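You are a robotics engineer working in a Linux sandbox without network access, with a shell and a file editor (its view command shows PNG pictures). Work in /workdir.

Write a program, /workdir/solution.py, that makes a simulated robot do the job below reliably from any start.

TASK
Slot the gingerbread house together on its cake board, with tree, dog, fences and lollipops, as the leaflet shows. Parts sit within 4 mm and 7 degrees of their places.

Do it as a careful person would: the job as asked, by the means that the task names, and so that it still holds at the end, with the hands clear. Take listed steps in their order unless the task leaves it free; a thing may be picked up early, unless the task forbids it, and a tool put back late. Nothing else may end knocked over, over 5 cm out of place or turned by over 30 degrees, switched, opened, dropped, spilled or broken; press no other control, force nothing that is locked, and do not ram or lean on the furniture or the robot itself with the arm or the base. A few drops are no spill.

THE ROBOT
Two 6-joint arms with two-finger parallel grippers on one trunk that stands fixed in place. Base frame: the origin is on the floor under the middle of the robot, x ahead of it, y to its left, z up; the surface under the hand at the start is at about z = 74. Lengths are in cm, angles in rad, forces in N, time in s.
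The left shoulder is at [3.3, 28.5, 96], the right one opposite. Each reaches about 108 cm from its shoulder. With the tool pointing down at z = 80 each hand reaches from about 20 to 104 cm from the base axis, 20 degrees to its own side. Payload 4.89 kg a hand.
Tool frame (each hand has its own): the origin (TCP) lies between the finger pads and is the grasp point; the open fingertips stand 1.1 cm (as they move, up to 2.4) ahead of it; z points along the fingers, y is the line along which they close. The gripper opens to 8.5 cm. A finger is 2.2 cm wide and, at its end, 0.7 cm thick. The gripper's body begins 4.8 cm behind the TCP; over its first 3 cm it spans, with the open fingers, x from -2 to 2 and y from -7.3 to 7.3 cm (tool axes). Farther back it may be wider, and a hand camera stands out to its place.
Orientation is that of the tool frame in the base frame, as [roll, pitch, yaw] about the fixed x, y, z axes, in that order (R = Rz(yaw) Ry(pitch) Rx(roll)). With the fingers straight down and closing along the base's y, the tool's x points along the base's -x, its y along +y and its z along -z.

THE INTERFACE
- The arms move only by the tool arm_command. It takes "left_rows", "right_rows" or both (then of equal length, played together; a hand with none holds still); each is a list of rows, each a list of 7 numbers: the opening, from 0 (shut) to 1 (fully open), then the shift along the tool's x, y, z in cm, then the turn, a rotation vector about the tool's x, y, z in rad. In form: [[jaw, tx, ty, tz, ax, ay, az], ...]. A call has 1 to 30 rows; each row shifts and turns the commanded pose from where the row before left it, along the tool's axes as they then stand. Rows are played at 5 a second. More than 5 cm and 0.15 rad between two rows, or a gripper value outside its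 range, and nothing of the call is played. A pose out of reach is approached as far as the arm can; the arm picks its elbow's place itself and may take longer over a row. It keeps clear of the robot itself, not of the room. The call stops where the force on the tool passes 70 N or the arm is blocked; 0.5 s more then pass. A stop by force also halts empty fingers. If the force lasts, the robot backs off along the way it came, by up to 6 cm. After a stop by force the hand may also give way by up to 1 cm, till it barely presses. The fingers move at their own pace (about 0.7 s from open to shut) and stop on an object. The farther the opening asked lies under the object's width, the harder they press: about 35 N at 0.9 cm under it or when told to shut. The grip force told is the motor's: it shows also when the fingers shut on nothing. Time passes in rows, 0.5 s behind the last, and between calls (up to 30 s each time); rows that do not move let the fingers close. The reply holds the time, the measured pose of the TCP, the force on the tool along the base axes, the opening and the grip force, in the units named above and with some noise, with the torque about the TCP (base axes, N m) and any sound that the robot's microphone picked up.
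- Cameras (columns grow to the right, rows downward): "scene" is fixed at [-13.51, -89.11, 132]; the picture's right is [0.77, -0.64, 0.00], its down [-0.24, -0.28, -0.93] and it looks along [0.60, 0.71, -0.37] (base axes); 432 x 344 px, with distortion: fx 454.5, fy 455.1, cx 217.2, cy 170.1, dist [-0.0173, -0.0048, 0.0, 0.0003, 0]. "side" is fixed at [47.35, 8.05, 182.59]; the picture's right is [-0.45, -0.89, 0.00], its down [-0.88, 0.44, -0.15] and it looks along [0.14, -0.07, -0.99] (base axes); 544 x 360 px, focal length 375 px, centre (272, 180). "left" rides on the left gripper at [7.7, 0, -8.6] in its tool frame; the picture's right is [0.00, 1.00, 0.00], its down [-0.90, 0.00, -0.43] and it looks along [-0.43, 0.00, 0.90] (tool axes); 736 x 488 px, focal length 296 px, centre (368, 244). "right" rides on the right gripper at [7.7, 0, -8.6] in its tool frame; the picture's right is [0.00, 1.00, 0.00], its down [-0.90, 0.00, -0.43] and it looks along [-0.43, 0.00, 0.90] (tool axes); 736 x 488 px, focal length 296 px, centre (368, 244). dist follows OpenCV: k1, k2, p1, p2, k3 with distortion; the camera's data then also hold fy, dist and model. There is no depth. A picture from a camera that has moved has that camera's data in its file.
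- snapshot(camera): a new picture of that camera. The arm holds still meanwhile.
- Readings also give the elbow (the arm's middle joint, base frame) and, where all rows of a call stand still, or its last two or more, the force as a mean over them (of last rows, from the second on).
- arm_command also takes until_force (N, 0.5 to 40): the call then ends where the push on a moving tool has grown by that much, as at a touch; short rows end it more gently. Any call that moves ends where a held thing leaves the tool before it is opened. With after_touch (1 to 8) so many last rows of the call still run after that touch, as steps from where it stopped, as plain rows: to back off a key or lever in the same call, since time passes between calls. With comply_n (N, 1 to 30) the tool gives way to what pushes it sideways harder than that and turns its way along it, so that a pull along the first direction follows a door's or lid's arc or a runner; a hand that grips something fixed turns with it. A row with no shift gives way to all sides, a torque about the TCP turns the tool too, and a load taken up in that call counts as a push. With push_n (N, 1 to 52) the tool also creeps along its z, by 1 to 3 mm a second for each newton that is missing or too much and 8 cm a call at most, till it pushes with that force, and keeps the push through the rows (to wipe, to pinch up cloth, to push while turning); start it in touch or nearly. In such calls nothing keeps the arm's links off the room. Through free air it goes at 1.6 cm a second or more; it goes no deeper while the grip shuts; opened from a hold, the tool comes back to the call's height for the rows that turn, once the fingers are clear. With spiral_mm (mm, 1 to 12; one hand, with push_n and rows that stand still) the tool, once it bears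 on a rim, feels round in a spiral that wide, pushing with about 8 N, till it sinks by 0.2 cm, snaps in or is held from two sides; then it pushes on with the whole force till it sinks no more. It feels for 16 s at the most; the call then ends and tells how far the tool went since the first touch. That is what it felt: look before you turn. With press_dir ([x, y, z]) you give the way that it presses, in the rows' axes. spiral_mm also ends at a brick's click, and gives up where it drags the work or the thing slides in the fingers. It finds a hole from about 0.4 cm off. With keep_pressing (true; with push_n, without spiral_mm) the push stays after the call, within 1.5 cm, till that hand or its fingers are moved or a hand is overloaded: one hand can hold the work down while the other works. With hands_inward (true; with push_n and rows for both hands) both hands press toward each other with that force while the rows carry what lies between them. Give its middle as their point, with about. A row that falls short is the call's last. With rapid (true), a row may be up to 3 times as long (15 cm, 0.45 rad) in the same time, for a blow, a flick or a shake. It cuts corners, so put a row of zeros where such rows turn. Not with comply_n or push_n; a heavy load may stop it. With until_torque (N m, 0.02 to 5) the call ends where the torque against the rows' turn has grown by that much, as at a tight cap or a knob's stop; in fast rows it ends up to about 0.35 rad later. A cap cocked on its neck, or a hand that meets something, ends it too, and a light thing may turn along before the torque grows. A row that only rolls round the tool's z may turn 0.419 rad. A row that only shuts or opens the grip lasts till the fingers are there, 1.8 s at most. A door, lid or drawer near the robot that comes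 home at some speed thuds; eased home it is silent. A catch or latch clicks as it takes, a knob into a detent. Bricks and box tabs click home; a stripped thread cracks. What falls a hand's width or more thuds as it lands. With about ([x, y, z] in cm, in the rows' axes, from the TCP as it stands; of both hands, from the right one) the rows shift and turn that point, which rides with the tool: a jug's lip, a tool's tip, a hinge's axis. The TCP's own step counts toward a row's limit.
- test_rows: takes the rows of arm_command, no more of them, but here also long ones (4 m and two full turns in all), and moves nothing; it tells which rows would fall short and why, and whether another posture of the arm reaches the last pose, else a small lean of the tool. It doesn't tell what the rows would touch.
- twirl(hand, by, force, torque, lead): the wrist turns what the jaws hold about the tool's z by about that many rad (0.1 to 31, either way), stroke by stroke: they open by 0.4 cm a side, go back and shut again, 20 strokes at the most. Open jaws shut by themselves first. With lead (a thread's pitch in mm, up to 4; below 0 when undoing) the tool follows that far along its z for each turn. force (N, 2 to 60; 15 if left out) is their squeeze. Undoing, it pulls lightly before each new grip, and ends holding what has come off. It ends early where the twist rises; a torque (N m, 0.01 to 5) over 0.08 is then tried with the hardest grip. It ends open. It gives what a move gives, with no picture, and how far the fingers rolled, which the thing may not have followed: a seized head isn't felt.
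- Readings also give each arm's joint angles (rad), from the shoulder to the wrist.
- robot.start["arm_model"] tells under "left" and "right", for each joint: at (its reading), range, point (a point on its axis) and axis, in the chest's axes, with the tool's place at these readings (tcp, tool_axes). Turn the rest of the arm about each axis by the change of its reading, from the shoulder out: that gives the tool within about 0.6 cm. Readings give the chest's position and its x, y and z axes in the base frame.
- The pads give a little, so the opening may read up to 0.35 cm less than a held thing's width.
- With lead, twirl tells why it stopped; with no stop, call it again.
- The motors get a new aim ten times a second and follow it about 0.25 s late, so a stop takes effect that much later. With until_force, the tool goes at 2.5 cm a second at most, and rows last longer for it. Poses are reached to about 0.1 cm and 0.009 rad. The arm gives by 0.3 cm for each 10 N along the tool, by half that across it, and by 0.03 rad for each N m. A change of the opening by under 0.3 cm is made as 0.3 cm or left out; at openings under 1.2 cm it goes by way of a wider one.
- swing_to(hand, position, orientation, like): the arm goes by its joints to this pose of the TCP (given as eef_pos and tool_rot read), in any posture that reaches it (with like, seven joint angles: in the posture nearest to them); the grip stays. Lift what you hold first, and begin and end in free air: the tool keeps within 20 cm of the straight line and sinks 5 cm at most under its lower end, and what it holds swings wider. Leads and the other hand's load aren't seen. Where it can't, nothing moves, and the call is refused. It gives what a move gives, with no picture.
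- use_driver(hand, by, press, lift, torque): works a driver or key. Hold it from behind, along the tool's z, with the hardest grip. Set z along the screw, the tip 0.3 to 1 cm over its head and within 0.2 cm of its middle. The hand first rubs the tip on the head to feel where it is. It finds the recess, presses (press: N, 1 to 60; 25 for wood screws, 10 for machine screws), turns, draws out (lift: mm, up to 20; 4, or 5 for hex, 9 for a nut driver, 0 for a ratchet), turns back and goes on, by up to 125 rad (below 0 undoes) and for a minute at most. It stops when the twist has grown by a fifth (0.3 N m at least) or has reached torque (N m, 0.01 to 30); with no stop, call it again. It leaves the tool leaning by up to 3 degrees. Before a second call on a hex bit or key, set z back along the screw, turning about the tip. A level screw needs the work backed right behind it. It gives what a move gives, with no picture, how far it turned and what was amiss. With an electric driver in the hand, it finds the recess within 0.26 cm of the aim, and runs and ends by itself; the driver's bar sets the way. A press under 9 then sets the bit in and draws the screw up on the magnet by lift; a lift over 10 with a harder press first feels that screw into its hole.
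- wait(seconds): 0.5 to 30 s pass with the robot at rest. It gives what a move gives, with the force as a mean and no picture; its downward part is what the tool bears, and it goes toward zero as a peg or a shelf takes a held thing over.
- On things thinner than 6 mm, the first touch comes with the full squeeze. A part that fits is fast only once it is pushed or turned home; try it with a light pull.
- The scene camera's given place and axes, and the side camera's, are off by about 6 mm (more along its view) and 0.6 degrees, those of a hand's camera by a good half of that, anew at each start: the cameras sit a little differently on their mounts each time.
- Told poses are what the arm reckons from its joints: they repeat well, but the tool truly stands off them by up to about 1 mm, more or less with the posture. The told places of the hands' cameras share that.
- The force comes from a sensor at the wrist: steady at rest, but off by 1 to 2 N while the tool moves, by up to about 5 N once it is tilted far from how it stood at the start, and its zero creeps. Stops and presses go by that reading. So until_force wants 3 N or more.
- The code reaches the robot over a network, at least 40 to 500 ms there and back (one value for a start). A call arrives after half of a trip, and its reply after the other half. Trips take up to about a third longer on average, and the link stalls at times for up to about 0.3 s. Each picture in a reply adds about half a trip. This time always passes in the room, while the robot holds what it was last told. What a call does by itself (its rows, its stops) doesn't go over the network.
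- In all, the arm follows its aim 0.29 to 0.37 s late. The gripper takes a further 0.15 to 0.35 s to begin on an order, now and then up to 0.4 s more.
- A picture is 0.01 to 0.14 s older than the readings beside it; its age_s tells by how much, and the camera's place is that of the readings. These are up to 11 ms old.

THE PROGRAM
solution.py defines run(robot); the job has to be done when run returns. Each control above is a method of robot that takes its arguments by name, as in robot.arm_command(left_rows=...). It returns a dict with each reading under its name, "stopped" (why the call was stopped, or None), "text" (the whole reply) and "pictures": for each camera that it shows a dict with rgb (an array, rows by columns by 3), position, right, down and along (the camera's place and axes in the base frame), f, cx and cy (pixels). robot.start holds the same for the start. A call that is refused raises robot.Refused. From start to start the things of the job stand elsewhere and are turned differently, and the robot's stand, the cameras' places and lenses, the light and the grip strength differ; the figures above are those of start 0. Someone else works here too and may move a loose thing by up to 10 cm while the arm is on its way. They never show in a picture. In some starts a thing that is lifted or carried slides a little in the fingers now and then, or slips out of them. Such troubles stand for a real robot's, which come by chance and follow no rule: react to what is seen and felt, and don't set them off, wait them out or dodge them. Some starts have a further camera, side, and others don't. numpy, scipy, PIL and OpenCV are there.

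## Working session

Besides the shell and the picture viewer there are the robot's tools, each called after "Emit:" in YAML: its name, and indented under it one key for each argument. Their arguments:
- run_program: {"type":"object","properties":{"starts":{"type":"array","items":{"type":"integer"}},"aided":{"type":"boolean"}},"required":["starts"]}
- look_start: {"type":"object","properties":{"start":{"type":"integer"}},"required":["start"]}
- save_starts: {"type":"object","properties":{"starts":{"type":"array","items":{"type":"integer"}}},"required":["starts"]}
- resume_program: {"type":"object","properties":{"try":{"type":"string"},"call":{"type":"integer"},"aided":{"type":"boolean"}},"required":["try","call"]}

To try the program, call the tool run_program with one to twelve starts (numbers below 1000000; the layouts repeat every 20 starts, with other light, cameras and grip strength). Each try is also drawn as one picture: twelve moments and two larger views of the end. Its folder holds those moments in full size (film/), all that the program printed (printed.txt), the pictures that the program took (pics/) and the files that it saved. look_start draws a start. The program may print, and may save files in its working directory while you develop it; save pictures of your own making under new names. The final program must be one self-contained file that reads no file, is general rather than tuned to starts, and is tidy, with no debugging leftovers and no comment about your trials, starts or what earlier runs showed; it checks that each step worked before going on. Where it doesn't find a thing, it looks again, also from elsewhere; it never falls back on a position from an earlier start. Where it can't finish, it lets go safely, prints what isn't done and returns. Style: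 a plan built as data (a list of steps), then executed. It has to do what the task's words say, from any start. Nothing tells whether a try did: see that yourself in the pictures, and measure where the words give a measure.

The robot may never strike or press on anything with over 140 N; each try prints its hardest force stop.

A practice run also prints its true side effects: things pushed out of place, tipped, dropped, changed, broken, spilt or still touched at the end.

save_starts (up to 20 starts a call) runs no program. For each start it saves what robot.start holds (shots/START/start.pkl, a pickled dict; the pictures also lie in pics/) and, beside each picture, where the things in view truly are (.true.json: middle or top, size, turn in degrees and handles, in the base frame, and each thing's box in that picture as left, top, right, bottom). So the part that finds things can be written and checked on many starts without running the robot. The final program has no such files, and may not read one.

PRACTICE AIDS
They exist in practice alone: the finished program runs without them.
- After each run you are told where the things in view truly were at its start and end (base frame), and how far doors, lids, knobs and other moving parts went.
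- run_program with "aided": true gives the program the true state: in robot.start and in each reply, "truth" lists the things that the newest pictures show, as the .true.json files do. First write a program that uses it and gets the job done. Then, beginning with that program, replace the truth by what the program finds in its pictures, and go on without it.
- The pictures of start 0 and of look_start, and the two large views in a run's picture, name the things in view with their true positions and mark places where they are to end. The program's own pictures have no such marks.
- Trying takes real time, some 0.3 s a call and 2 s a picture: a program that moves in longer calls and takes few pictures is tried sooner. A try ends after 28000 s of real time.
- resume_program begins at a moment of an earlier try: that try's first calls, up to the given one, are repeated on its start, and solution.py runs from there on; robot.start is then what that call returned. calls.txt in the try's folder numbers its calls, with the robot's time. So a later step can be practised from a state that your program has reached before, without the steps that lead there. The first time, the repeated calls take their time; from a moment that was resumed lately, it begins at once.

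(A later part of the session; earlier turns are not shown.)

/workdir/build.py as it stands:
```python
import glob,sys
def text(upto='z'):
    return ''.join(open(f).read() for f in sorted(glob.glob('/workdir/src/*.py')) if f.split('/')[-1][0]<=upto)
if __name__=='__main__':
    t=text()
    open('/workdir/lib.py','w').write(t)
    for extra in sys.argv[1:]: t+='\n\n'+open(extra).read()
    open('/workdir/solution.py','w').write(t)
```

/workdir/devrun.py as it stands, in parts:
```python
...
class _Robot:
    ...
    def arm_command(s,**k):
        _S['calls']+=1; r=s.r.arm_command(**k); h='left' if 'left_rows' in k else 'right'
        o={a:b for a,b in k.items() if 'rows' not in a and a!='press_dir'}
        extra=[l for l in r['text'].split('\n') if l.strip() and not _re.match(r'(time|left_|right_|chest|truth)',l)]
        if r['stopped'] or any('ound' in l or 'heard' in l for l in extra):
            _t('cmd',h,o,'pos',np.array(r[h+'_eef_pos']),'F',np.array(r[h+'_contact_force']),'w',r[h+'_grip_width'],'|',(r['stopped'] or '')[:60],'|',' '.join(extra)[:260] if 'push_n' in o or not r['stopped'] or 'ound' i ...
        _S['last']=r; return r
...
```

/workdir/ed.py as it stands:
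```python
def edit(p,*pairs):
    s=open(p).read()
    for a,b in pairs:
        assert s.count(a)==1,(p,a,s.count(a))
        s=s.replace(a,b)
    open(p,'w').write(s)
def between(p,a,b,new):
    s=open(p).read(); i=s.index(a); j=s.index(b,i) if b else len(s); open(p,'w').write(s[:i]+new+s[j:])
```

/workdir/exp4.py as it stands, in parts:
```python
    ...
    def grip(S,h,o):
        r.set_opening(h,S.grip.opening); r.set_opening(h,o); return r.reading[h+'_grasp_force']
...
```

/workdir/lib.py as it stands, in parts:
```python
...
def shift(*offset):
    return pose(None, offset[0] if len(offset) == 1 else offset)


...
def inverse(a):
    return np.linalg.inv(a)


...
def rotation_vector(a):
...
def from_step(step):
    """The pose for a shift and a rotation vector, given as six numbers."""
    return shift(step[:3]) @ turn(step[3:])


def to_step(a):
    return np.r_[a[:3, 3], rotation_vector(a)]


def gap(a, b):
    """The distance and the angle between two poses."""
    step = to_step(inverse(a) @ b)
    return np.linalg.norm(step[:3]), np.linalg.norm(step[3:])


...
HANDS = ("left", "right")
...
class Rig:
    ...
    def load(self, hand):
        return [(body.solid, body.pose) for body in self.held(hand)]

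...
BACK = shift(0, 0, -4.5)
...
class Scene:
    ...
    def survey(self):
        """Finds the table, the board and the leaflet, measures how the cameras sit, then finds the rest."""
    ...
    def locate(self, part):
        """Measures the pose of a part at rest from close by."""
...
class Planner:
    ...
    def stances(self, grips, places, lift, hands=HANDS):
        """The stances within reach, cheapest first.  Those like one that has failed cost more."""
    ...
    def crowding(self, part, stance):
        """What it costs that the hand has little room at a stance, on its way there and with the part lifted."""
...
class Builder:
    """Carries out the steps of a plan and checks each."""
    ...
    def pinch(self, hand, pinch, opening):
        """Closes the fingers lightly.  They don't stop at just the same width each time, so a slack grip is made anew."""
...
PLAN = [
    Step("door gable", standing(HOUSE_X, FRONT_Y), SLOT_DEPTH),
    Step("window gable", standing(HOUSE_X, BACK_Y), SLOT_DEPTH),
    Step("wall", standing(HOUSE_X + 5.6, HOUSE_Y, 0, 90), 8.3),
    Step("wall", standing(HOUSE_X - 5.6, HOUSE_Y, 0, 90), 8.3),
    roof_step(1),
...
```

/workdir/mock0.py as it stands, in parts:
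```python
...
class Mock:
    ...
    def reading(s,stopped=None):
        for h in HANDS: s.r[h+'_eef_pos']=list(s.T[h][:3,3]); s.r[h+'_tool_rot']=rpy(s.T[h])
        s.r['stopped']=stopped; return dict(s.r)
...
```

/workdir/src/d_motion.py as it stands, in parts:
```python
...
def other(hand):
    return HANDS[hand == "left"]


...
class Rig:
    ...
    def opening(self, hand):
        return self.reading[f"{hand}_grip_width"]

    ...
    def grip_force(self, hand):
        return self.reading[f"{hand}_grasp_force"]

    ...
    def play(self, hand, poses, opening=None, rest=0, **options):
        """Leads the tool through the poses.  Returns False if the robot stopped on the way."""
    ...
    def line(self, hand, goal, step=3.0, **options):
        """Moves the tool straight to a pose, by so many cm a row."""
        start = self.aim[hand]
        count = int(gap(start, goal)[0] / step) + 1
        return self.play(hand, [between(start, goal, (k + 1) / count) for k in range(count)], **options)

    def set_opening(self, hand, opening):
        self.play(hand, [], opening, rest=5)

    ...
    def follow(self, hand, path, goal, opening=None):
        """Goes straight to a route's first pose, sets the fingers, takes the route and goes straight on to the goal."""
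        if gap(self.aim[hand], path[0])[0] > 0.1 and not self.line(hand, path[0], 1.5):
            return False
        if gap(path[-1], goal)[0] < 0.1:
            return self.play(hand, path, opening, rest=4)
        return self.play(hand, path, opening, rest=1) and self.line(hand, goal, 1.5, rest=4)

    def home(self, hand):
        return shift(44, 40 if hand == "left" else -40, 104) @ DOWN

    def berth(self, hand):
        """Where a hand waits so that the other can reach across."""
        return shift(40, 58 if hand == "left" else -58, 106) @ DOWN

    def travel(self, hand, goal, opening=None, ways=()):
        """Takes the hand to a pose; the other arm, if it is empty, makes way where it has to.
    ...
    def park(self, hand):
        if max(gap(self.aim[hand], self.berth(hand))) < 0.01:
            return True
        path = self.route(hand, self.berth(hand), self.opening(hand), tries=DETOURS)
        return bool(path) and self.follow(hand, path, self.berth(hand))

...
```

Emit:
run_program:
  starts: [15,12]
  aided: true

```text
start 15: the program ran to its end; ended at 751 s after 244 calls; force stops 0; side effects: none; picture: runs/021_start15/film.png
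truly, at the start (base frame, cm): cake board middle [66.5, 3.8, 75.3], turned -88.0 degrees; window gable middle [76.1, 33.6, 81.1], turned -105.0 degrees; door gable middle [71.3, 34.9, 81.1], turned -105.0 degrees; gingerbread wall middle [61.6, 37.4, 78.0], turned -105.0 degrees; gingerbread wall middle [66.4, 36.1, 78.0], turned -105.0 degrees; roof panel middle [50.7, 31.0, 75.3], turned 177.0 degrees; roof panel middle [50.3, -24.7, 75.3], turned 173.0 degrees; peppermint stick middle [66.9, -28.4, 76.6], turned 1.0 degrees; forked tree half middle [78.8, -24.2, 78.7], turned -89.0 degrees; pointed tree half middle [79.0, -32.0, 79.2], turned -89.0 degrees; gingerbread dog middle [74.9, -28.0, 77.8], turned -89.0 degrees; gingerbread fence middle [70.8, -24.4, 76.7], turned -89.0 degrees; gingerbread fence middle [71.0, -32.2, 76.7], turned -89.0 degrees; red lollipop middle [59.8, -16.9, 74.5], turned -38.0 degrees; yellow lollipop middle [58.9, -32.7, 74.5], turned -156.0 degrees; biscuit rack middle [74.9, -28.2, 75.0], turned -89.0 degrees
truly, at the end (base frame, cm): cake board middle [66.5, 3.8, 75.3], turned -88.0 degrees; window gable middle [76.1, 33.6, 81.1], turned -105.0 degrees; door gable middle [71.3, 34.9, 81.1], turned -105.0 degrees; gingerbread wall middle [61.6, 37.4, 78.0], turned -104.0 degrees; gingerbread wall middle [66.4, 36.1, 78.0], turned -105.0 degrees; roof panel middle [50.8, 31.0, 75.3], turned 177.0 degrees; roof panel middle [50.2, -24.7, 75.3], turned 173.0 degrees; peppermint stick middle [66.9, -28.4, 76.6], turned 2.0 degrees; forked tree half middle [78.8, -24.2, 78.7], turned -88.0 degrees; pointed tree half middle [79.0, -32.0, 79.2], turned -88.0 degrees; gingerbread dog middle [74.9, -28.0, 77.9], turned -89.0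 degrees; gingerbread fence middle [70.7, -24.4, 76.7], turned -88.0 degrees; gingerbread fence middle [71.0, -32.2, 76.8], turned -88.0 degrees; red lollipop middle [59.8, -16.9, 74.5], turned -38.0 degrees; yellow lollipop middle [58.9, -32.7, 74.5], turned -156.0 degrees
0 door g l 0.6 0.66/2.1 (0.1) 0.66/2.2 (0.0) 0.66/2.5 (0.1)
1 window l 0.58 0.66/2.0 (0.0) 0.66/2.2 (0.0) 0.66/1.5 (0.0)
2 wall r 0.56 0.66/2.6 (0.0) 0.62/16.5 (0.1) 0.62/16.8 (0.0)
3 wall l 0.54 0.66/2.1 (0.0) 0.66/3.3 (0.1) 0.66/2.0 (0.0)
4 forked r 0.52 0.66/5.0 (0.0) 0.66/3.0 (0.1) 0.62/17.7 (0.1)
5 pointe r 0.5 0.66/4.9 (0.0) 0.62/17.3 (0.0) 0.66/4.4 (0.1)
6 dog r 0.45 0.62/17.2 (0.1) 0.66/4.9 (0.1) 0.62/17.5 (0.1)
7 fence r 0.3 0.66/9.0 (0.0) 0.62/19.1 (0.1) 0.66/9.0 (0.0)
8 fence r 0 0.59/19.7 (0.0) 0.59/20.4 (0.0) 0.59/20.5 (0.0)
9 roof p l 1.78 1.99/5.4 (0.0) 1.99/4.1 (0.1) 1.99/5.1 (0.0)
10 roof p r 1.7 1.95/6.5 (0.0) 1.95/6.7 (0.1) 1.95/6.6 (0.0)
11 red lo r 2.86 2.96/1.5 (0.1) 2.96/1.9 (0.0) 2.96/2.5 (0.1)
12 yellow r 2.8 3.08/0.6 (0.3) 2.92/2.2 (0.1) 2.92/2.2 (0.1)
13 pepper r 1.15 1.36/3.7 (0.1) 1.36/4.3 (0.0) 1.36/4.4 (0.1)

start 12: the program ran to its end; ended at 612 s after 215 calls; force stops 0; side effects: none; picture: runs/021_start12/film.png
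truly, at the start (base frame, cm): cake board middle [79.1, -10.5, 75.3], turned 4.0 degrees; window gable middle [93.4, 23.4, 81.1], turned -87.0 degrees; door gable middle [88.4, 23.2, 81.1], turned -87.0 degrees; gingerbread wall middle [78.4, 22.6, 78.0], turned -87.0 degrees; gingerbread wall middle [83.4, 22.9, 78.0], turned -87.0 degrees; roof panel middle [65.2, 18.2, 75.3], turned 23.0 degrees; roof panel middle [61.5, -32.0, 75.3], turned -158.0 degrees; peppermint stick middle [77.2, -46.2, 74.7], turned -98.0 degrees; forked tree half middle [84.4, -31.2, 78.7], turned -88.0 degrees; pointed tree half middle [84.6, -39.0, 79.2], turned -88.0 degrees; gingerbread dog middle [80.5, -35.0, 77.8], turned -88.0 degrees; gingerbread fence middle [76.4, -31.4, 76.7], turned -88.0 degrees; gingerbread fence middle [76.6, -39.2, 76.7], turned -88.0 degrees; red lollipop middle [91.7, -35.2, 74.5], turned 171.0 degrees; yellow lollipop middle [98.2, -35.9, 74.5], turned -36.0 degrees; biscuit rack middle [80.5, -35.2, 75.0], turned -88.0 degrees
truly, at the end (base frame, cm): cake board middle [79.1, -10.5, 75.3], turned 4.0 degrees; window gable middle [93.4, 23.4, 81.1], turned -87.0 degrees; door gable middle [88.4, 23.2, 81.1], turned -87.0 degrees; gingerbread wall middle [78.4, 22.6, 78.0], turned -87.0 degrees; gingerbread wall middle [83.4, 22.9, 78.0], turned -87.0 degrees; roof panel middle [65.2, 18.2, 75.3], turned 23.0 degrees; roof panel middle [61.5, -32.0, 75.3], turned -158.0 degrees; peppermint stick middle [77.2, -46.2, 74.7], turned -97.0 degrees; forked tree half middle [84.5, -31.2, 78.7], turned -88.0 degrees; pointed tree half middle [84.8, -39.0, 79.2], turned -88.0 degrees; gingerbread dog middle [80.5, -35.0, 77.8], turned -88.0 degrees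; gingerbread fence middle [76.4, -31.4, 76.7], turned -88.0 degrees; gingerbread fence middle [76.7, -39.2, 76.7], turned -88.0 degrees; red lollipop middle [91.7, -35.2, 74.5], turned 171.0 degrees; yellow lollipop middle [106.9, -32.1, 74.5], turned -48.0 degrees
0 door g l 0.6 0.68/2.6 (0.1) 0.68/4.2 (0.0) 0.68/5.2 (0.0)
1 window l 0.58 0.68/5.6 (0.1) 0.68/5.6 (0.1) 0.68/6.0 (0.1)
2 wall l 0.56 0.68/5.6 (0.0) 0.68/5.8 (0.2) 0.68/6.1 (0.1)
3 wall l 0.54 0.68/5.0 (0.1) 0.68/6.1 (0.0) 0.68/6.6 (0.0)
4 forked r 0.52 0.48/34.7 (0.0) 0.6/0.1 (0.1) 0.6/0.0 (0.0)
5 pointe r 0.5 0.48/34.7 (0.1) 0.6/0.0 (0.1) 0.6/0.1 (0.0)
6 dog r 0.45 0.4/37.2 (0.0) 0.43/6.1 (0.0) 0.43/6.9 (0.1)
fence skip list index out of range
fence skip list index out of range
9 roof p l 1.78 1.96/9.5 (0.1) 1.96/8.3 (0.1) 1.96/9.7 (0.0)
10 roof p r 1.7 1.96/13.2 (0.1) 1.96/11.7 (0.0) 1.96/10.7 (0.1)
red lollipop skip list index out of range
12 yellow r 2.8 2.81/0.1 (0.0) 2.83/0.0 (0.1) 2.83/0.7 (0.0)
13 pepper r 1.15 1.32/10.3 (0.0) 1.32/6.1 (0.0) 1.32/10.4 (0.1)
```

```bash
cd /workdir && for r in 008_start0 009_start0 013_start0 014_start0 015_start2 015_start4 016_start4 016_start5; do echo "== $r"; cut -c1-260 runs/$r/printed.txt | head -16; done
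```

```text
== 008_start0
[(array([-0.199,  0.221,  1.488,  1.571,  1.57 , -0.198]), (np.float64(1.5888218580782548e-14), np.float64(4.585609273917609e-17))), (array([-0.022, -0.019,  1.856,  1.571,  1.571, -0.022]), (np.float64(1.9131948672901813e-14), np.float64(6.698752302182109e-17
Traceback (most recent call last):
  File "solution.py", line 934, in run
    try: main(robot)
         ~~~~^^^^^^^
  File "solution.py", line 946, in main
    r.travel('right',r.home('right'))
    ~~~~~~~~^^^^^^^^^^^^^^^^^^^^^^^^^
  File "solution.py", line 906, in travel
    if not self.play(hand, path, opening, rest):
           ~~~~~~~~~^^^^^^^^^^^^^^^^^^^^^^^^^^^
  File "solution.py", line 773, in play
== 009_start0
[(array([-0.199,  0.221,  1.488,  1.571,  1.57 , -0.198]), (np.float64(1.5888218580782548e-14), np.float64(4.585609273917609e-17))), (array([-0.022, -0.019,  1.856,  1.571,  1.571, -0.022]), (np.float64(1.9131948672901813e-14), np.float64(6.698752302182109e-17
cal 1.0 [63.72  10.184 76.463  0.    -0.     0.161] [-0.636 -0.154  0.103 -0.004 -0.001 -0.   ]
door gable pick 0.9019607843137255 [77.983 37.145 74.487 -0.001  0.002 -1.756]
0.49 [-0.1  0.1  0.8]
in hand [ 0.043  0.05   0.027  0.003 -0.003 -0.   ]
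hover 0.36 75 [ 0.041  0.092  0.027 -0.    -0.003  0.   ] 1.0 [63.753 10.237 76.46   0.001 -0.002  0.161]
  err [ 0.008 -0.098 -0.063] [ 0.008 -0.157 -0.074]
  err [ 0.052 -0.035  0.078] [0.052 0.032 0.067]
  err [-0.05   0.092  0.028] [-0.05   0.034  0.017]
  err [-0.05   0.092  0.028] [-0.05   0.034  0.017]
   before [-0.05  -0.063  1.677 -0.003  0.001 -0.004] [ 0.3 -0.2 -0.6] [0.03, 0.04, 0.01] None
   down [-0.038 -0.057  1.617 -0.001 -0.001 -0.004] [-0.3 -0.6  0.6] [0.03, 0.07, 0.01] stopped in row 4 (left hand): the force 
   spiral [ 0.078  0.099  0.207 -0.005 -0.001 -0.005] [-0.4 -0.1  1.7] [0.02, 0.31, -0.01] stopped in row 5 (left hand): it sank an
1, -0.0001, 1.0]]
stopped in row 5 (left hand): it sank and bears again, or is held from two sides; the commanded pose is now the measured one
   rest [ 0.054  0.124  0.207 -0.003  0.001 -0.005] [0.4 0.4 0.2] [-0.05, 0.1, 0.0] None
== 013_start0
door gable: the door gable isn't in its seat
door gable: the door gable isn't where it was
door gable: the door gable isn't in its seat
door gable: the door gable isn't where it was
window gable: the window gable isn't in its seat
window gable: the window gable doesn't go home
window gable: the window gable isn't in its seat
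window gable: the window gable isn't in its seat
window gable: the window gable isn't in its seat
window gable: the right arm can't make way
roof panel: the roof panel can't be made out in the fingers
roof panel: the roof panel can't be made out in the fingers
roof panel: the roof panel can't be made out in the fingers
roof panel: the roof panel can't be made out in the fingers
roof panel: the roof panel can't be made out in the fingers
roof panel: the roof panel can't be made out in the fingers
== 014_start0
door gable 20 0.9:(0.84, 0.0)(0.84, 0.1)>1.94 0.8:(0.87, 0.1)(0.87, 0.2)>1.86 0.75:(0.76, 0.1)>1.86 0.7:(0.76, 0.0)>1.98 0.66:(0.72, 0.1)>1.94 0.62:(0.68, 1.7)(0.68, 1.6)>1.86 0.58:(0.68, 2.9)(0.68, 3.6)>1.86 0.54:(0.68, 4.2)(0.68, 3.2)>1.86 0.5:(0.68, 4.4)(0.
window gable 30 0.66:(0.72, 0.1)(0.72, 0.0)>1.94 0.66:(0.68, 0.9)(0.68, 1.0)>1.86 0.66:(0.68, 2.6)(0.68, 3.0)>1.86 0.66:(0.76, 0.0)>1.98 0.66:(0.72, 0.0)(0.72, 0.1)>1.94 0.66:(0.68, 2.3)(0.68, 2.5)>1.86
wall 37 0.6:(0.68, 3.4)(0.68, 3.8)(0.68, 3.8)>1.86
roof panel 39 2.3:(2.28, 0.0)>3.15 2.2:(2.17, 0.0)>3.15 2.1:(2.09, 0.1)(2.09, 0.7)>3.15 2.05:(2.09, 0.0)(2.09, 0.1)>3.15 2.0:(2.05, 1.4)>3.19 1.95:(2.05, 2.4)(2.05, 2.2)>3.19 1.9:(2.01, 2.7)(2.01, 3.3)>3.19 1.85:(2.01, 2.9)(2.01, 3.0)>3.15
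forked tree half 48 0.8:(0.84, 0.0)>1.94 0.75:(0.68, 1.2)(0.68, 1.5)>1.86 0.7:(0.68, 2.5)(0.68, 2.8)>1.86 0.66:(0.68, 3.2)(0.68, 3.8)>1.86 0.62:(0.68, 3.6)(0.68, 4.2)>1.86 0.58:(0.68, 4.6)(0.68, 4.4)>1.86
Traceback (most recent call last):
  File "solution.py", line 2069, in run
    try: main(_Robot(robot))
         ~~~~^^^^^^^^^^^^^^^
  File "solution.py", line 2094, in main
    test(part('peppermint stick'),'right',1.4,(1.5,1.4,1.35,1.3,1.2,1.0,.4))
    ~~~~^^^^^^^^^^^^^^^^^^^^^^^^^^^^^^^^^^^^^^^^^^^^^^^^^^^^^^^^^^^^^^^^^^^^
== 015_start2
door gable left 20 0.5:0.67,8.8 0.45:0.67,6.2 0.4:0.67,12.4 0.35:0.67,14.0 0.3:0.67,14.0 0.25:0.53,35.4 0.2:0.48,37.3 0.1:0.48,37.6
push window gable left 29 grip 33.1 weight [ 0.4 -0.3 -1.5] 0.01:1.8 0.01:4.1 0.01:6.0 0.01:7.8 0.01:9.5 0.01:11.3 32.1
roof panel left 32 1.9:1.99,2.6 1.8:1.99,6.2 1.7:1.95,9.1 1.6:1.95,10.8 1.5:1.95,14.5 1.4:1.91,16.8 1.3:1.89,24.5
peppermint stick skip list index out of range
red lollipop right 40 3.0:3.0,0.3 2.9:2.96,1.6 2.8:2.79,0.1 2.7:2.75,1.5 2.6:2.69,1.0 2.4:2.6,6.8 2.0:2.52,18.9
yellow lollipop right 48 0.6:0.61,0.1 0.5:0.57,6.8 0.4:0.57,6.8 0.3:0.57,14.2 0.2:0.36,35.9 0:0.36,35.9
== 015_start4
door gable left 20 0.5:0.68,6.5 0.45:0.52,36.0 0.4:0.56,8.0 0.35:0.56,7.3 0.3:0.52,15.3 0.25:0.52,16.5 0.2:0.48,40.8 0.1:0.48,40.8
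push window gable left 29 grip 33.9 weight [-0.2  0.2 -1.5] -0.14:2.9 -0.14:4.6 -0.14:6.5 -0.14:8.1 -0.14:10.2 -0.14:22.7 34.4
roof panel right 32 1.9:2.0,3.9 1.8:2.0,7.0 1.7:2.0,7.7 1.6:1.96,11.7 1.5:1.96,15.9 1.4:1.93,22.4 1.3:1.93,24.2
peppermint stick right 40 1.4:1.4,0.0 1.3:1.32,0.0 1.2:1.2,0.0 1.1:1.12,0.0 1.0:1.0,0.1 0.8:0.84,0.1 0.4:0.44,38.9
red lollipop left 48 3.0:3.0,0.6 2.9:2.92,0.7 2.8:2.84,0.6 2.7:2.76,0.6 2.6:2.64,0.9 2.4:2.44,0.6 2.0:2.04,0.5
yellow lollipop right 56 0.6:0.6,0.4 0.5:0.56,7.0 0.4:0.56,7.3 0.3:0.56,15.7 0.2:0.2,0.0 0:0.0,33.0
== 016_start4
door gabl l A | 0.62: 0 1 4 6 | 0.58: 6 6 6 6 | 0.54: 5 6 5 6 | 0.5: 6 6 6 5 | 0.45: 36(0.52)
window ga l B | 0.62: 3 5 6 6 | 0.58: 6 6 6 6 | 0.54: 6 6 6 5 | 0.5: 6 6 6 6 | 0.45: 35(0.48)
wall r C | 0.62: 3 4 0 2 | 0.58: 7 6 6 34(0.56)
wall l A | 0.62: 3 5 0 3 | 0.58: 4 6 33(0.52)
forked tr r B | 0.62: 4 5 5 6 | 0.58: 6 6 6 6 | 0.54: 6 6 6 6 | 0.5: 6 6 6 6 | 0.45: 35(0.52)
pointed t r C | 0.62: 3 0 4 6 | 0.58: 7 33(0.48)
dog r A | 0.62: 3 5 5 0 | 0.58: 33(0.48)
fence r B | 0.62: 3 4 1 3 | 0.58: 4 6 6 34(0.56)
fence r C | 0.62: 3 5 3 0 | 0.58: 6 3 34(0.56)
== 016_start5
door gabl l A | 0.62: 2 5 5 6 | 0.58: 6 6 6 6 | 0.54: 7 6 6 6 | 0.5: 6 6 7 6 | 0.45: 36(0.48)
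window ga l B | 0.62: 3 4 6 0 | 0.58: 35(0.53)
wall r C | 0.62: 2 7 2 4 | 0.58: 7 6 35(0.53)
wall l A | 0.62: 3 5 0 3 | 0.58: 5 6 34(0.53)
forked tr r B | 0.62: 3 5 6 6 | 0.58: 6 6 6 5 | 0.54: 6 6 6 6 | 0.5: 6 6 6 6 | 0.45: 36(0.48)
pointed t r C | 0.62: 4 1 4 5 | 0.58: 4 8 6 36(0.53)
dog r A | 0.62: 4 4 5 0 | 0.58: 35(0.53)
fence l B | 0.62: 3 5 0 3 | 0.58: 4 6 7 33(0.53)
fence r C | 0.62: 0 3 5 4 | 0.58: 3 5 33(0.48)
```

```bash
cd /workdir && cat > t25.py <<'EOF'
from lib import *
import pickle,sys
np.set_printoptions(precision=2,suppress=True,linewidth=200)
E=pickle.load(open(f'runs/{sys.argv[1]}/err.pkl','rb'))
for h in HANDS:
    print(h)
    for hand,want,tool,rest,ok,st,k,n in E[:int(sys.argv[2])]:
        if hand==h and n and rest>=4: print(want[:3,3].round(0),(tool-want)[:3,3],np.degrees(rotation_vector(tool@inverse(want))),n,'' if ok else 'NOT',st or '',k or '')
EOF
python3 t25.py 021_start15 60
```

```text
left
[ 71.  16. 111.] [-0.03 -0.02  0.02] [ 0.13 -0.01  0.01] 6   
[ 81.  26. 107.] [-0.04  0.01 -0.01] [-0.07  0.1   0.01] 7   
[ 68.  24. 108.] [ 0.01 -0.   -0.02] [-0.01 -0.32  0.13] 7   
[ 56.  26. 106.] [ 0.02 -0.   -0.01] [-0.01 -0.14  0.13] 7   
[64.  5. 97.] [-0.01 -0.02 -0.02] [ 0.07 -0.23  0.06] 11   
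[74. 10. 95.] [-0.06 -0.    0.01] [0.03 0.1  0.1 ] 27   
[67. -6. 95.] [-0.01  0.02 -0.  ] [-0.11  0.02 -0.06] 57   
[57. -0. 95.] [ 0.03 -0.03 -0.03] [0.01 0.06 0.04] 16   
[ 62.  18. 101.] [-0.   -0.05 -0.1 ] [ 0.14 -0.09  0.1 ] 30   
[ 40.  58. 106.] [ 0.   -0.01 -0.11] [ 0.02 -0.11 -0.09] 20   
[71. 35. 91.] [ 0.06 -0.03 -0.09] [ 0.09 -0.23 -0.1 ] 1   
[71. 35. 87.] [-0.05 -0.03  0.09] [ 0.09 -0.23 -0.1 ] 9   ['until_force']
[76. 34. 91.] [-0.04 -0.02  0.05] [ 0.1  -0.2   0.22] 1   
[76. 34. 87.] [-0.04 -0.    0.1 ] [ 0.1  -0.2   0.22] 10   ['until_force']
[ 40.  58. 106.] [-0.09 -0.01  0.03] [-0.09 -0.23  0.09] 29   
right
[ 71. -16. 111.] [-0.02 -0.03 -0.02] [-0.06 -0.02 -0.22] 12   
[ 81. -26. 107.] [-0.03 -0.   -0.02] [ 0.07 -0.02  0.11] 7   
[ 68. -24. 108.] [-0.   -0.02 -0.03] [-0.28 -0.04  0.09] 7   
[ 56. -26. 106.] [-0.03  0.01 -0.03] [-0.05 -0.03  0.  ] 7   
[ 40. -58. 106.] [-0.04  0.02  0.  ] [ 0.02  0.11 -0.32] 19   
[64.  3. 97.] [-0.06  0.02  0.04] [0.06 0.01 0.12] 28   
[ 74.  -9. 101.] [-0.04  0.03  0.03] [ 0.04 -0.04 -0.23] 25   
[ 56.  15. 101.] [-0.07  0.01 -0.08] [ 0.2  -0.25  0.05] 45   
[69.  3. 97.] [-0.03  0.01 -0.05] [-0.12  0.05 -0.18] 47   
[ 56.  -7. 101.] [-0.03 -0.05 -0.07] [-0.03  0.03  0.24] 23   
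[ 40. -58. 106.] [ 0.01 -0.04 -0.14] [0.21 0.   0.15] 23   
[65. 30. 85.] [-0.05 -0.04 -0.08] [0.03 0.01 0.11] 1   
[65. 32. 81.] [-0.04 -0.01  0.06] [0.03 0.01 0.11] 9   ['until_force']
```

```bash
cd /workdir && python3 t25.py 021_start15 600 | awk '/^right/{r=1} r' | tail -n +14 | head -50; grep -E "pinch|SHORT|cmd" runs/020_start12/trace.txt | cut -c1-150 | head -30
```

```text
[65. 32. 81.] [-0.04 -0.01  0.06] [0.03 0.01 0.11] 9   ['until_force']
[ 40. -58. 106.] [ 0.05  0.01 -0.01] [-0.09 -0.    0.02] 39   
[ 79. -24.  86.] [-0.    0.06  0.07] [ 0.12 -0.05  0.08] 2   
[ 79. -24.  81.] [ 0.05 -0.02 -0.01] [ 0.12 -0.05  0.19] 10   ['until_force']
[ 79. -32.  89.] [ 0.08 -0.09 -0.13] [-0.32 -0.08 -0.08] 33   
[ 79. -32.  84.] [-0.04  0.02 -0.1 ] [-0.32 -0.08 -0.08] 9   ['until_force']
[ 75. -28.  84.] [-0.06 -0.03 -0.11] [ 0.12 -0.19  0.05] 2   
[ 75. -28.  79.] [0.03 0.05 0.03] [ 0.12 -0.25  0.11] 9   ['until_force']
[ 71. -24.  83.] [ 0.05  0.01 -0.01] [ 0.08 -0.1   0.  ] 1   
[ 71. -24.  79.] [-0.03 -0.01 -0.  ] [ 0.08 -0.1   0.  ] 9   ['until_force']
[ 71. -32.  83.] [-0.06  0.05 -0.05] [-0.18 -0.16  0.01] 1   
[ 71. -32.  79.] [ 0.03 -0.07  0.02] [-0.18 -0.16  0.01] 9   ['until_force']
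[ 58. -23.  83.] [ 0.01 -0.04 -0.05] [-0.08 -0.22 -0.11] 23   
[ 48. -25.  86.] [ 0.02 -0.08 -0.06] [ 0.06 -0.02  0.13] 12   
[ 40. -58. 106.] [-0.06 -0.06 -0.06] [-0.21 -0.29  0.21] 20   
[51. 31. 82.] [ 0.16 -0.08 -0.06] [-0.3  -0.07 -0.23] 39   
[51. 31. 77.] [0.01 0.06 0.02] [-0.3  -0.07 -0.23] 9   ['until_force']
[ 62. -17.  84.] [-0.15  0.01  0.05] [ 0.13 -0.13 -0.07] 21   
[ 61. -18.  84.] [-0.15  0.06  0.04] [-0.15 -0.28 -0.27] 27   
[ 58. -19.  81.] [-0.18  0.09  0.08] [-0.03 -0.23 -0.1 ] 17   
[ 58. -19.  76.] [ 0.01 -0.07 -0.07] [-0.03 -0.23 -0.1 ] 10   ['until_force']
[ 61. -33.  84.] [-0.03 -0.12 -0.08] [ 0.24 -0.19 -0.29] 11   
[ 60. -31.  84.] [-0.08 -0.06 -0.06] [ 0.03 -0.27 -0.25] 27   
[ 58. -31.  81.] [-0.06 -0.06 -0.1 ] [ 0.11  0.01 -0.09] 15   
[ 58. -31.  76.] [ 0.03 -0.02  0.04] [ 0.11  0.01 -0.09] 9   ['until_force']
[ 65. -28.  87.] [-0.02 -0.07 -0.05] [-0.06  0.39 -0.1 ] 14   
[ 67. -26.  87.] [-0.01  0.01 -0.01] [ 0.09 -0.12 -0.06] 23   
[ 68. -29.  83.] [-0.03 -0.03 -0.03] [-0.2  -0.15 -0.1 ] 1   
[ 67. -28.  79.] [-0.01 -0.03  0.01] [-0.2  -0.15 -0.1 ] 9   ['until_force']
[ 40. -58. 106.] [ 0.01  0.12 -0.02] [-0.02  0.   -0.21] 31   
[63]   pinch True tries 2 err before [ 0.01 -0.06 0.13][0.2 0.1 0. ] moved [ 0.01 0.  -0.01][0. 0. 0.] dF [0.1 0.2 0. ]
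[111]   pinch True tries 1 err before [-0.01 -0.13 0.23][ 0.3 0.1 -0.3] moved [0. 0. 0.][0. 0. 0.1] dF [-0.2 -0.1  0. ]
[169]   pinch True tries 1 err before [ 0.04 -0.14 0.16][ 0.1 0.2 -0.1] moved [ 0. -0. 0.][-0. 0. 0.] dF [-0.1  0.1 -0.1]
[225]   pinch True tries 3 err before [-0.07 0.11 0.09][0. 0.2 0. ] moved [ 0.01 -0.03 0.01][ 0. -0. -0.3] dF [ 0.8  0.  -0.5]
[311]   pinch True tries 3 err before [-0.09 -0.21 0.18][ 0.2 0. -0.2] moved [-0.  0.02 0. ][-0.1 -0. -0. ] dF [ 0.2  0.  -0.1]
[366]  SHORT left [-0.21 -0.38 0.44][ 0.3 -0.1 0.1] [-0.7  0.6 -0.7] 5 () {} 756, -2.723] right_contact_force: [1.0, 0.7, 0.1] right_wrist_torque: [-0
[377]   pinch True tries 1 err before [ 0.25 0.02 -0.3 ][-0.1 0. -0. ] moved [-0.01 -0.  -0.01][ 0. 0. -0.] dF [-0.3  0.   0.3]
[417]   pinch True tries 1 err before [-0.22 -0.26 0.05][-0. -0.1 0. ] moved [ 0.  -0.11 0.01][ 0. -0. 0.] dF [ 0.1  0.  -0.5]
[464]   pinch True tries 1 err before [ 0.22 -0.42 0.11][0.1 0.1 0.2] moved [-0. 0. 0.][-0. 0. 0.] dF [-0.2  0.4 -0.3]
[505]   pinch True tries 1 err before [-0.37 -0.23 0.2 ][-0. -0.2 -0.1] moved [-0.  0.04 -0.02][-0.  0.5 -0.1] dF [ 0.6 -0.2 -0.1]
[593]   pinch True tries 1 err before [-0.3 -0.35 0.29][ 0. -0.1 0.2] moved [-0.02 -0.04 -0.02][-0.2 -0. -0. ] dF [ 0.5  0.1 -0.5]
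[595]   SHORT right [-0.4 -0.38 0.29][-0. -0.1 0.2] [0.5 0.2 0.6] 2 () {} ] right_contact_force: [0.5, 0.2, 0.6] right_wrist_torque: [-0.07, 0.07, 0.0
[660]   pinch True tries 3 err before [-0.04 -0.04 -0.06][-0.2 0.2 0.3] moved [-0.  0.01 0. ][ 0.5 -0.1 -0. ] dF [0.1 0.2 0.2]
[717]   pinch True tries 1 err before [-0.02 -0.11 -0.12][0. 0.3 0. ] moved [ 0. 0. -0.][-0. 0. 0.] dF [0.3 0.4 0. ]
[780]   pinch True tries 3 err before [ 0.07 -0.16 -0.08][0.1 0. 0.1] moved [0. 0. 0.][ 0. -0. 0.] dF [0.  0.1 0.1]
[826]   cmd right {'until_force': 4} pos [ 92.31 -32.79  78.1 ] F [1.3 0.9 2.6] w 4.24 | stopped in row 9 (right hand): the force on the tool changed 
[849]   pinch True tries 3 err before [ 0.06 -0.02 0.07][-0.  0.2 0.2] moved [ 0. -0. 0.][ 0. 0. -0.] dF [ 0.  -0.1  0. ]
[859]   cmd right {'until_force': 3} pos [61.46 19.18 76.4 ] F [1.1 0.9 2.4] w 2.95 | stopped in row 9 (right hand): the force on the tool changed | 
[874]   pinch True tries 3 err before [-0.02 -0.  0.07][0.2 0.1 0.1] moved [-0.01 -0.  -0.01][0. 0. 0.] dF [-0.1 -0.2  0.4]
[926]   pinch True tries 1 err before [-0.02 0.04 0.21][-0.1 -0.2 0. ] moved [-0.01 0.  -0.01][0. 0. 0.] dF [0.2 0.3 0.2]
```

```bash
cd /workdir && python3 - <<'EOF'
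from ed import *
edit('src/d_motion.py',('''        if gap(path[-1], goal)[0] < 0.1:
            return self.play(hand, path, opening, rest=4)
        return self.play(hand, path, opening, rest=1) and self.line(hand, goal, 1.5, rest=4)
''','''        if gap(path[-1], goal)[0] < 0.1:
            arrived = self.play(hand, path, opening, rest=4)
        else:
            arrived = self.play(hand, path, opening, rest=1) and self.line(hand, goal, 1.5, rest=4)
        self.true_up(hand)
        return arrived

    def true_up(self, hand):
        """The pose summed up from the rows drifts off the robot's own; at rest in free air it is drawn to the reading."""
        drift = to_step(inverse(self.aim[hand]) @ self.tool(hand))
        self.aim[hand] = self.aim[hand] @ from_step(drift * np.repeat([0.8, 0.2], 3))
'''))
EOF
cat > exp6.py <<'EOF'
def run(robot): main(_Robot(robot))
def main(robot):
    b=Builder(robot,PLAN); r=b.rig; sc=b.scene; sc.survey()
    def go(p):
        sc.locate(p)
        S=[s for s in b.planner.stances(p.kind.grips,[p.pose],3*Z) if s.grip.firm and b.planner.crowding(p,s)<9][0]; h=S.hand
        r.park(other(h)); r.travel(h,S.tool@BACK,S.opening)
        r.line(h,S.tool,.5,rest=4,until_force=5); return S,h
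    def out(S,h):
        r.set_opening(h,S.opening); r.line(h,r.aim[h]@BACK,1)
    for k in (2,4,5,6,7,8):
        p=sc.parts[k]
        try: S,h=go(p)
        except (IndexError,Trouble) as e: print(p.name,'skip',e); continue
        for o in (.62,.65):
          res=[]
          for off in (0,.12,.25,.4):
            res.append(f'|{off}:')
            for n in range(4):
                r.line(h,S.tool@shift(0,off*(-1)**n,0),rest=3)
                r.set_opening(h,o); res.append(f"{r.grip_force(h):.0f}"); r.set_opening(h,S.opening)
          print(k,p.name[:6],S.opening,o,*res)
        r.line(h,S.tool,rest=3); out(S,h)
    for k,o in ((0,0),(9,1.3),(10,0),(11,2.5),(12,0),(13,0)):
        p=sc.parts[k]
        try: S,h=go(p)
        except (IndexError,Trouble) as e: print(p.name,'skip',e); continue
        res=[]
        for q in (S.grip.pinch.width-S.grip.pinch.under,o,S.grip.pinch.width-S.grip.pinch.under):
            r.set_opening(h,q); r.set_opening(h,q); res.append(f"{q}:{r.opening(h)}/{r.grip_force(h)}"); r.set_opening(h,S.opening)
        print(p.name,*res); out(S,h)
    for h in HANDS: r.park(h)
EOF
python3 build.py devrun.py exp6.py
```

```text
(no output)
```

Emit:
run_program:
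  starts: [15,4]
  aided: true

```text
start 15: the program ran to its end; ended at 2000 s after 808 calls; force stops 0; side effects: none; picture: runs/022_start15/film.png
truly, at the start (base frame, cm): cake board middle [66.5, 3.8, 75.3], turned -88.0 degrees; window gable middle [76.1, 33.6, 81.1], turned -105.0 degrees; door gable middle [71.3, 34.9, 81.1], turned -105.0 degrees; gingerbread wall middle [61.6, 37.4, 78.0], turned -105.0 degrees; gingerbread wall middle [66.4, 36.1, 78.0], turned -105.0 degrees; roof panel middle [50.7, 31.0, 75.3], turned 177.0 degrees; roof panel middle [50.3, -24.7, 75.3], turned 173.0 degrees; peppermint stick middle [66.9, -28.4, 76.6], turned 1.0 degrees; forked tree half middle [78.8, -24.2, 78.7], turned -89.0 degrees; pointed tree half middle [79.0, -32.0, 79.2], turned -89.0 degrees; gingerbread dog middle [74.9, -28.0, 77.8], turned -89.0 degrees; gingerbread fence middle [70.8, -24.4, 76.7], turned -89.0 degrees; gingerbread fence middle [71.0, -32.2, 76.7], turned -89.0 degrees; red lollipop middle [59.8, -16.9, 74.5], turned -38.0 degrees; yellow lollipop middle [58.9, -32.7, 74.5], turned -156.0 degrees; biscuit rack middle [74.9, -28.2, 75.0], turned -89.0 degrees
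truly, at the end (base frame, cm): cake board middle [66.5, 3.8, 75.3], turned -88.0 degrees; window gable middle [76.2, 33.6, 81.1], turned -104.0 degrees; door gable middle [71.8, 34.8, 81.1], turned -104.0 degrees; gingerbread wall middle [61.7, 37.4, 78.0], turned -104.0 degrees; gingerbread wall middle [66.4, 35.8, 78.0], turned -104.0 degrees; roof panel middle [50.8, 31.0, 75.3], turned 177.0 degrees; roof panel middle [50.3, -24.7, 75.3], turned 173.0 degrees; peppermint stick middle [66.7, -28.4, 76.6], turned 1.0 degrees; forked tree half middle [78.7, -24.1, 78.7], turned -89.0 degrees; pointed tree half middle [78.9, -31.8, 79.2], turned -89.0 degrees; gingerbread dog middle [74.8, -28.3, 77.8], turned -89.0 degrees; gingerbread fence middle [70.7, -24.5, 76.8], turned -89.0 degrees; gingerbread fence middle [70.8, -32.1, 76.8], turned -89.0 degrees; red lollipop middle [59.8, -16.9, 74.5], turned -38.0 degrees; yellow lollipop middle [58.9, -32.7, 74.5], turned -156.0 degrees
2 wall 1.9 0.62 |0: 2 3 2 2 |0.12: 3 2 1 2 |0.25: 2 13 14 14 |0.4: 3 4 4 12
2 wall 1.9 0.65 |0: 2 14 1 2 |0.12: 3 2 3 1 |0.25: 3 14 3 2 |0.4: 4 4 10 3
4 forked 1.9 0.62 |0: 2 2 2 2 |0.12: 2 2 2 2 |0.25: 2 14 13 14 |0.4: 14 12 13 12
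4 forked 1.9 0.65 |0: 14 0 1 2 |0.12: 3 2 2 1 |0.25: 3 2 14 13 |0.4: 12 12 13 13
5 pointe 1.9 0.62 |0: 3 2 2 2 |0.12: 3 1 2 2 |0.25: 3 16 15 15 |0.4: 14 14 14 14
5 pointe 1.9 0.65 |0: 1 1 1 2 |0.12: 2 1 2 1 |0.25: 3 0 3 0 |0.4: 3 3 4 15
6 dog 1.9 0.62 |0: 1 2 2 2 |0.12: 3 2 2 2 |0.25: 2 2 2 2 |0.4: 3 2 2 3
6 dog 1.9 0.65 |0: 4 2 3 3 |0.12: 2 2 2 3 |0.25: 2 2 2 2 |0.4: 11 14 2 2
7 fence 1.9 0.62 |0: 2 2 2 2 |0.12: 2 3 2 3 |0.25: 3 3 2 3 |0.4: 3 2 2 2
7 fence 1.9 0.65 |0: 2 3 3 3 |0.12: 3 14 2 3 |0.25: 2 12 2 2 |0.4: 2 2 2 2
8 fence 1.9 0.62 |0: 0 2 3 2 |0.12: 2 2 3 3 |0.25: 3 3 2 3 |0.4: 3 2 3 2
8 fence 1.9 0.65 |0: 2 2 3 2 |0.12: 13 1 2 2 |0.25: 12 1 2 2 |0.4: 2 2 2 2
door gable 0.62:0.66/1.4 0:0.62/20.6 0.62:0.66/1.7
roof panel 1.82:1.99/5.4 1.3:1.91/15.6 1.82:1.99/2.9
roof panel 1.82:1.99/4.5 0:1.91/20.9 1.82:1.99/3.3
red lollipop 2.9:2.96/1.2 2.5:2.85/7.7 2.9:2.96/0.6
yellow lollipop 2.9:2.96/0.3 0:2.73/21.0 2.9:2.92/0.8
peppermint stick skip list index out of range

start 4: the program ran to its end; ended at 2063 s after 825 calls; force stops 0; side effects: gingerhouse roof broken; gingerhouse ridge broken; gingerhouse lolly broken; picture: runs/022_start4/film.png
truly, at the start (base frame, cm): cake board middle [63.4, 1.9, 75.3], turned 170.0 degrees; window gable middle [82.8, 29.8, 81.1], turned -114.0 degrees; door gable middle [78.2, 31.9, 81.1], turned -114.0 degrees; gingerbread wall middle [69.1, 35.9, 78.0], turned -114.0 degrees; gingerbread wall middle [73.7, 33.9, 78.0], turned -114.0 degrees; roof panel middle [53.2, 27.7, 75.3], turned -24.0 degrees; roof panel middle [54.0, -20.9, 75.3], turned 174.0 degrees; peppermint stick middle [57.5, -36.2, 74.7], turned 175.0 degrees; forked tree half middle [82.0, -23.1, 78.7], turned -82.0 degrees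; pointed tree half middle [83.0, -30.8, 79.2], turned -82.0 degrees; gingerbread dog middle [78.5, -27.3, 77.8], turned -82.0 degrees; gingerbread fence middle [74.0, -24.2, 76.7], turned -82.0 degrees; gingerbread fence middle [75.1, -31.9, 76.7], turned -82.0 degrees; red lollipop middle [64.6, -19.3, 74.5], turned 138.0 degrees; yellow lollipop middle [86.2, -8.2, 74.5], turned 40.0 degrees; biscuit rack middle [76.0, 32.9, 75.0], turned -114.0 degrees
truly, at the end (base frame, cm): cake board middle [63.4, 1.9, 75.3], turned 170.0 degrees; window gable middle [83.2, 29.8, 81.1], turned -113.0 degrees; door gable middle [79.6, 31.3, 81.0], turned -113.0 degrees; gingerbread wall middle [69.3, 35.6, 78.0], turned -113.0 degrees; gingerbread wall middle [74.0, 33.6, 78.0], turned -113.0 degrees; roof panel middle [53.3, 27.7, 75.3], turned -24.0 degrees; roof panel middle [54.0, -20.9, 75.3], turned 174.0 degrees; peppermint stick middle [57.8, -36.2, 74.4], turned -5.0 degrees; forked tree half middle [81.8, -23.1, 78.7], turned -82.0 degrees; pointed tree half middle [82.4, -30.9, 79.2], turned -82.0 degrees; gingerbread dog middle [78.4, -27.4, 77.8], turned -82.0 degrees; gingerbread fence middle [73.3, -24.4, 76.8], turned -82.0 degrees; gingerbread fence middle [74.4, -31.9, 76.8], turned -82.0 degrees; red lollipop middle [64.6, -19.2, 74.5], turned 137.0 degrees; yellow lollipop middle [86.2, -8.2, 74.5], turned 40.0 degrees
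2 wall 1.9 0.62 |0: 1 2 4 5 |0.12: 6 6 6 6 |0.25: 6 6 6 6 |0.4: 6 6 6 6
2 wall 1.9 0.65 |0: 30 2 0 0 |0.12: 1 1 1 2 |0.25: 2 1 2 0 |0.4: 29 4 2 30
4 forked 1.9 0.62 |0: 0 2 4 5 |0.12: 5 5 6 6 |0.25: 6 6 6 6 |0.4: 6 5 6 6
4 forked 1.9 0.65 |0: 28 1 0 0 |0.12: 0 0 0 0 |0.25: 2 0 1 1 |0.4: 31 2 31 1
5 pointe 1.9 0.62 |0: 2 4 5 6 |0.12: 6 6 6 5 |0.25: 6 6 6 6 |0.4: 6 6 4 4
5 pointe 1.9 0.65 |0: 2 3 5 0 |0.12: 1 3 4 0 |0.25: 1 3 4 5 |0.4: 5 5 5 4
6 dog 1.9 0.62 |0: 4 6 0 2 |0.12: 4 5 29 0 |0.25: 0 0 0 0 |0.4: 1 1 33 0
6 dog 1.9 0.65 |0: 0 0 0 0 |0.12: 0 0 0 0 |0.25: 0 0 0 0 |0.4: 1 1 32 1
7 fence 1.9 0.62 |0: 2 4 0 2 |0.12: 4 30 2 1 |0.25: 3 1 0 0 |0.4: 34 1 1 1
7 fence 1.9 0.65 |0: 1 0 0 2 |0.12: 0 0 0 1 |0.25: 1 1 1 0 |0.4: 1 1 28 1
8 fence 1.9 0.62 |0: 0 1 4 0 |0.12: 1 4 1 0 |0.25: 0 1 0 1 |0.4: 0 0 1 0
8 fence 1.9 0.65 |0: 0 0 0 0 |0.12: 0 0 0 0 |0.25: 0 0 1 1 |0.4: 0 0 1 1
door gable 0.62:0.68/3.9 0:0.48/40.9 0.62:0.6/0.0
roof panel 1.82:2.0/5.6 1.3:1.93/24.3 1.82:2.0/5.8
roof panel 1.82:2.0/4.8 0:1.44/42.6 1.82:1.8/0.1
red lollipop 2.9:2.96/0.6 2.5:2.84/11.2 2.9:2.96/0.7
yellow lollipop 2.9:2.96/1.5 0:1.44/43.5 2.9:2.92/0.1
peppermint stick 1.22:1.24/0.0 0:0.76/42.4 1.22:1.24/0.0
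```

```bash
cd /workdir && cat > exp6.py <<'EOF'
def run(robot): main(_Robot(robot))
def main(robot):
    b=Builder(robot,PLAN); r=b.rig; sc=b.scene
    for h in HANDS:
        r.set_opening(h,0); print(h,'shut',r.opening(h),r.grip_force(h)); r.set_opening(h,8.5)
    sc.survey()
    def go(p):
        sc.locate(p)
        S=[s for s in b.planner.stances(p.kind.grips,[p.pose],3*Z) if s.grip.firm and b.planner.crowding(p,s)<9][0]; h=S.hand
        r.park(other(h)); r.travel(h,S.tool@BACK,S.opening)
        r.line(h,S.tool,.5,rest=4,until_force=5); return S,h
    def out(S,h):
        r.set_opening(h,S.opening); r.line(h,r.aim[h]@BACK,1)
    for k in (2,4,5):
        p=sc.parts[k]
        try: S,h=go(p)
        except (IndexError,Trouble) as e: print(p.name,'skip',e); continue
        for seq in ((.62,),(.9,.62),(1.25,.62),(.8,.62),(.95,.62,'ramp'),(1.6,1.28,.95,.62,'ramp')):
            res=[]
            for n in range(8):
                r.line(h,S.tool@shift(0,.3*(-1)**n,0),rest=3); fs=[]
                if seq[-1]=='ramp':
                    r.reading=robot.arm_command(**{h+'_rows':[[o/8.5,0,0,0,0,0,0] for o in seq[:-1] for _ in range(2)]+[[.62/8.5,0,0,0,0,0,0]]*4}); fs.append(f"{r.grip_force(h):.0f}")
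                else:
                    for o in seq: r.set_opening(h,o); fs.append(f"{r.grip_force(h):.0f}")
                res.append('>'.join(fs)+f"({r.opening(h)})"*(n<2)); r.set_opening(h,S.opening)
            print(k,p.name[:6],seq,*res)
        r.line(h,S.tool,rest=3); out(S,h)
    for h in HANDS: r.park(h)
EOF
python3 build.py devrun.py exp6.py
```

```text
(no output)
```

Emit:
run_program:
  starts: [15]

```text
start 15: the program ran to its end; ended at 1447 s after 597 calls; force stops 0; side effects: none; picture: runs/023_start15/film.png
truly, at the start (base frame, cm): cake board middle [66.5, 3.8, 75.3], turned -88.0 degrees; window gable middle [76.1, 33.6, 81.1], turned -105.0 degrees; door gable middle [71.3, 34.9, 81.1], turned -105.0 degrees; gingerbread wall middle [61.6, 37.4, 78.0], turned -105.0 degrees; gingerbread wall middle [66.4, 36.1, 78.0], turned -105.0 degrees; roof panel middle [50.7, 31.0, 75.3], turned 177.0 degrees; roof panel middle [50.3, -24.7, 75.3], turned 173.0 degrees; peppermint stick middle [66.9, -28.4, 76.6], turned 1.0 degrees; forked tree half middle [78.8, -24.2, 78.7], turned -89.0 degrees; pointed tree half middle [79.0, -32.0, 79.2], turned -89.0 degrees; gingerbread dog middle [74.9, -28.0, 77.8], turned -89.0 degrees; gingerbread fence middle [70.8, -24.4, 76.7], turned -89.0 degrees; gingerbread fence middle [71.0, -32.2, 76.7], turned -89.0 degrees; red lollipop middle [59.8, -16.9, 74.5], turned -38.0 degrees; yellow lollipop middle [58.9, -32.7, 74.5], turned -156.0 degrees; biscuit rack middle [74.9, -28.2, 75.0], turned -89.0 degrees
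truly, at the end (base frame, cm): cake board middle [66.5, 3.8, 75.3], turned -88.0 degrees; window gable middle [76.3, 33.6, 81.1], turned -104.0 degrees; door gable middle [71.7, 34.8, 81.1], turned -104.0 degrees; gingerbread wall middle [61.7, 37.3, 78.0], turned -104.0 degrees; gingerbread wall middle [66.6, 35.8, 78.0], turned -104.0 degrees; roof panel middle [50.7, 31.0, 75.3], turned 177.0 degrees; roof panel middle [50.3, -24.7, 75.3], turned 173.0 degrees; peppermint stick middle [66.8, -28.7, 76.6], turned 4.0 degrees; forked tree half middle [78.5, -24.0, 78.7], turned -86.0 degrees; pointed tree half middle [79.0, -31.8, 79.2], turned -86.0 degrees; gingerbread dog middle [74.7, -28.1, 77.8], turned -86.0 degrees; gingerbread fence middle [70.5, -24.8, 76.7], turned -86.0 degrees; gingerbread fence middle [71.0, -32.3, 76.7], turned -86.0 degrees; red lollipop middle [59.8, -16.9, 74.5], turned -38.0 degrees; yellow lollipop middle [58.9, -32.7, 74.5], turned -156.0 degrees
left shut 0.0 17.3
right shut 0.0 17.1
2 wall (0.62,) 2(0.7) 3(0.82) 3 3 3 3 3 3
2 wall (0.9, 0.62) 0>14(0.62) 0>4(0.74) 0>2 0>3 0>3 0>11 0>4 0>15
2 wall (1.25, 0.62) 0>3(0.82) 0>14(0.62) 0>3 0>2 0>3 0>15 0>4 0>14
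2 wall (0.8, 0.62) 1>10(0.62) 1>11(0.62) 0>10 1>10 1>10 1>21 2>10 1>9
2 wall (0.95, 0.62, 'ramp') 11(0.62) 3(0.82) 16 4 3 4 3 4
2 wall (1.6, 1.28, 0.95, 0.62, 'ramp') 3(0.7) 2(0.74) 15 12 10 4 16 13
4 forked (0.62,) 13(0.62) 11(0.66) 12 10 12 11 13 11
4 forked (0.9, 0.62) 1>13(0.62) 1>2(0.7) 1>3 0>13 2>13 1>9 0>14 1>9
4 forked (1.25, 0.62) 0>11(0.66) 0>12(0.66) 0>12 1>12 0>12 0>11 1>12 0>12
4 forked (0.8, 0.62) 1>3(0.74) 3>2(0.9) 2>1 9>2 1>11 0>3 2>11 1>14
4 forked (0.95, 0.62, 'ramp') 3(0.66) 3(0.7) 3 0 3 14 2 9
4 forked (1.6, 1.28, 0.95, 0.62, 'ramp') 3(0.74) 3(0.7) 2 3 3 2 13 12
5 pointe (0.62,) 15(0.62) 14(0.66) 14 15 15 15 14 15
5 pointe (0.9, 0.62) 0>4(0.7) 0>16(0.62) 0>14 0>5 0>1 0>15 0>4 0>16
5 pointe (1.25, 0.62) 0>14(0.62) 0>14(0.62) 0>14 0>14 0>14 0>14 0>15 0>15
5 pointe (0.8, 0.62) 0>4(0.7) 0>1(0.7) 0>16 0>14 0>14 0>4 0>1 0>2
5 pointe (0.95, 0.62, 'ramp') 16(0.62) 14(0.62) 14 4 3 14 4 3
5 pointe (1.6, 1.28, 0.95, 0.62, 'ramp') 15(0.66) 3(0.7) 2 2 2 4 15 14
```

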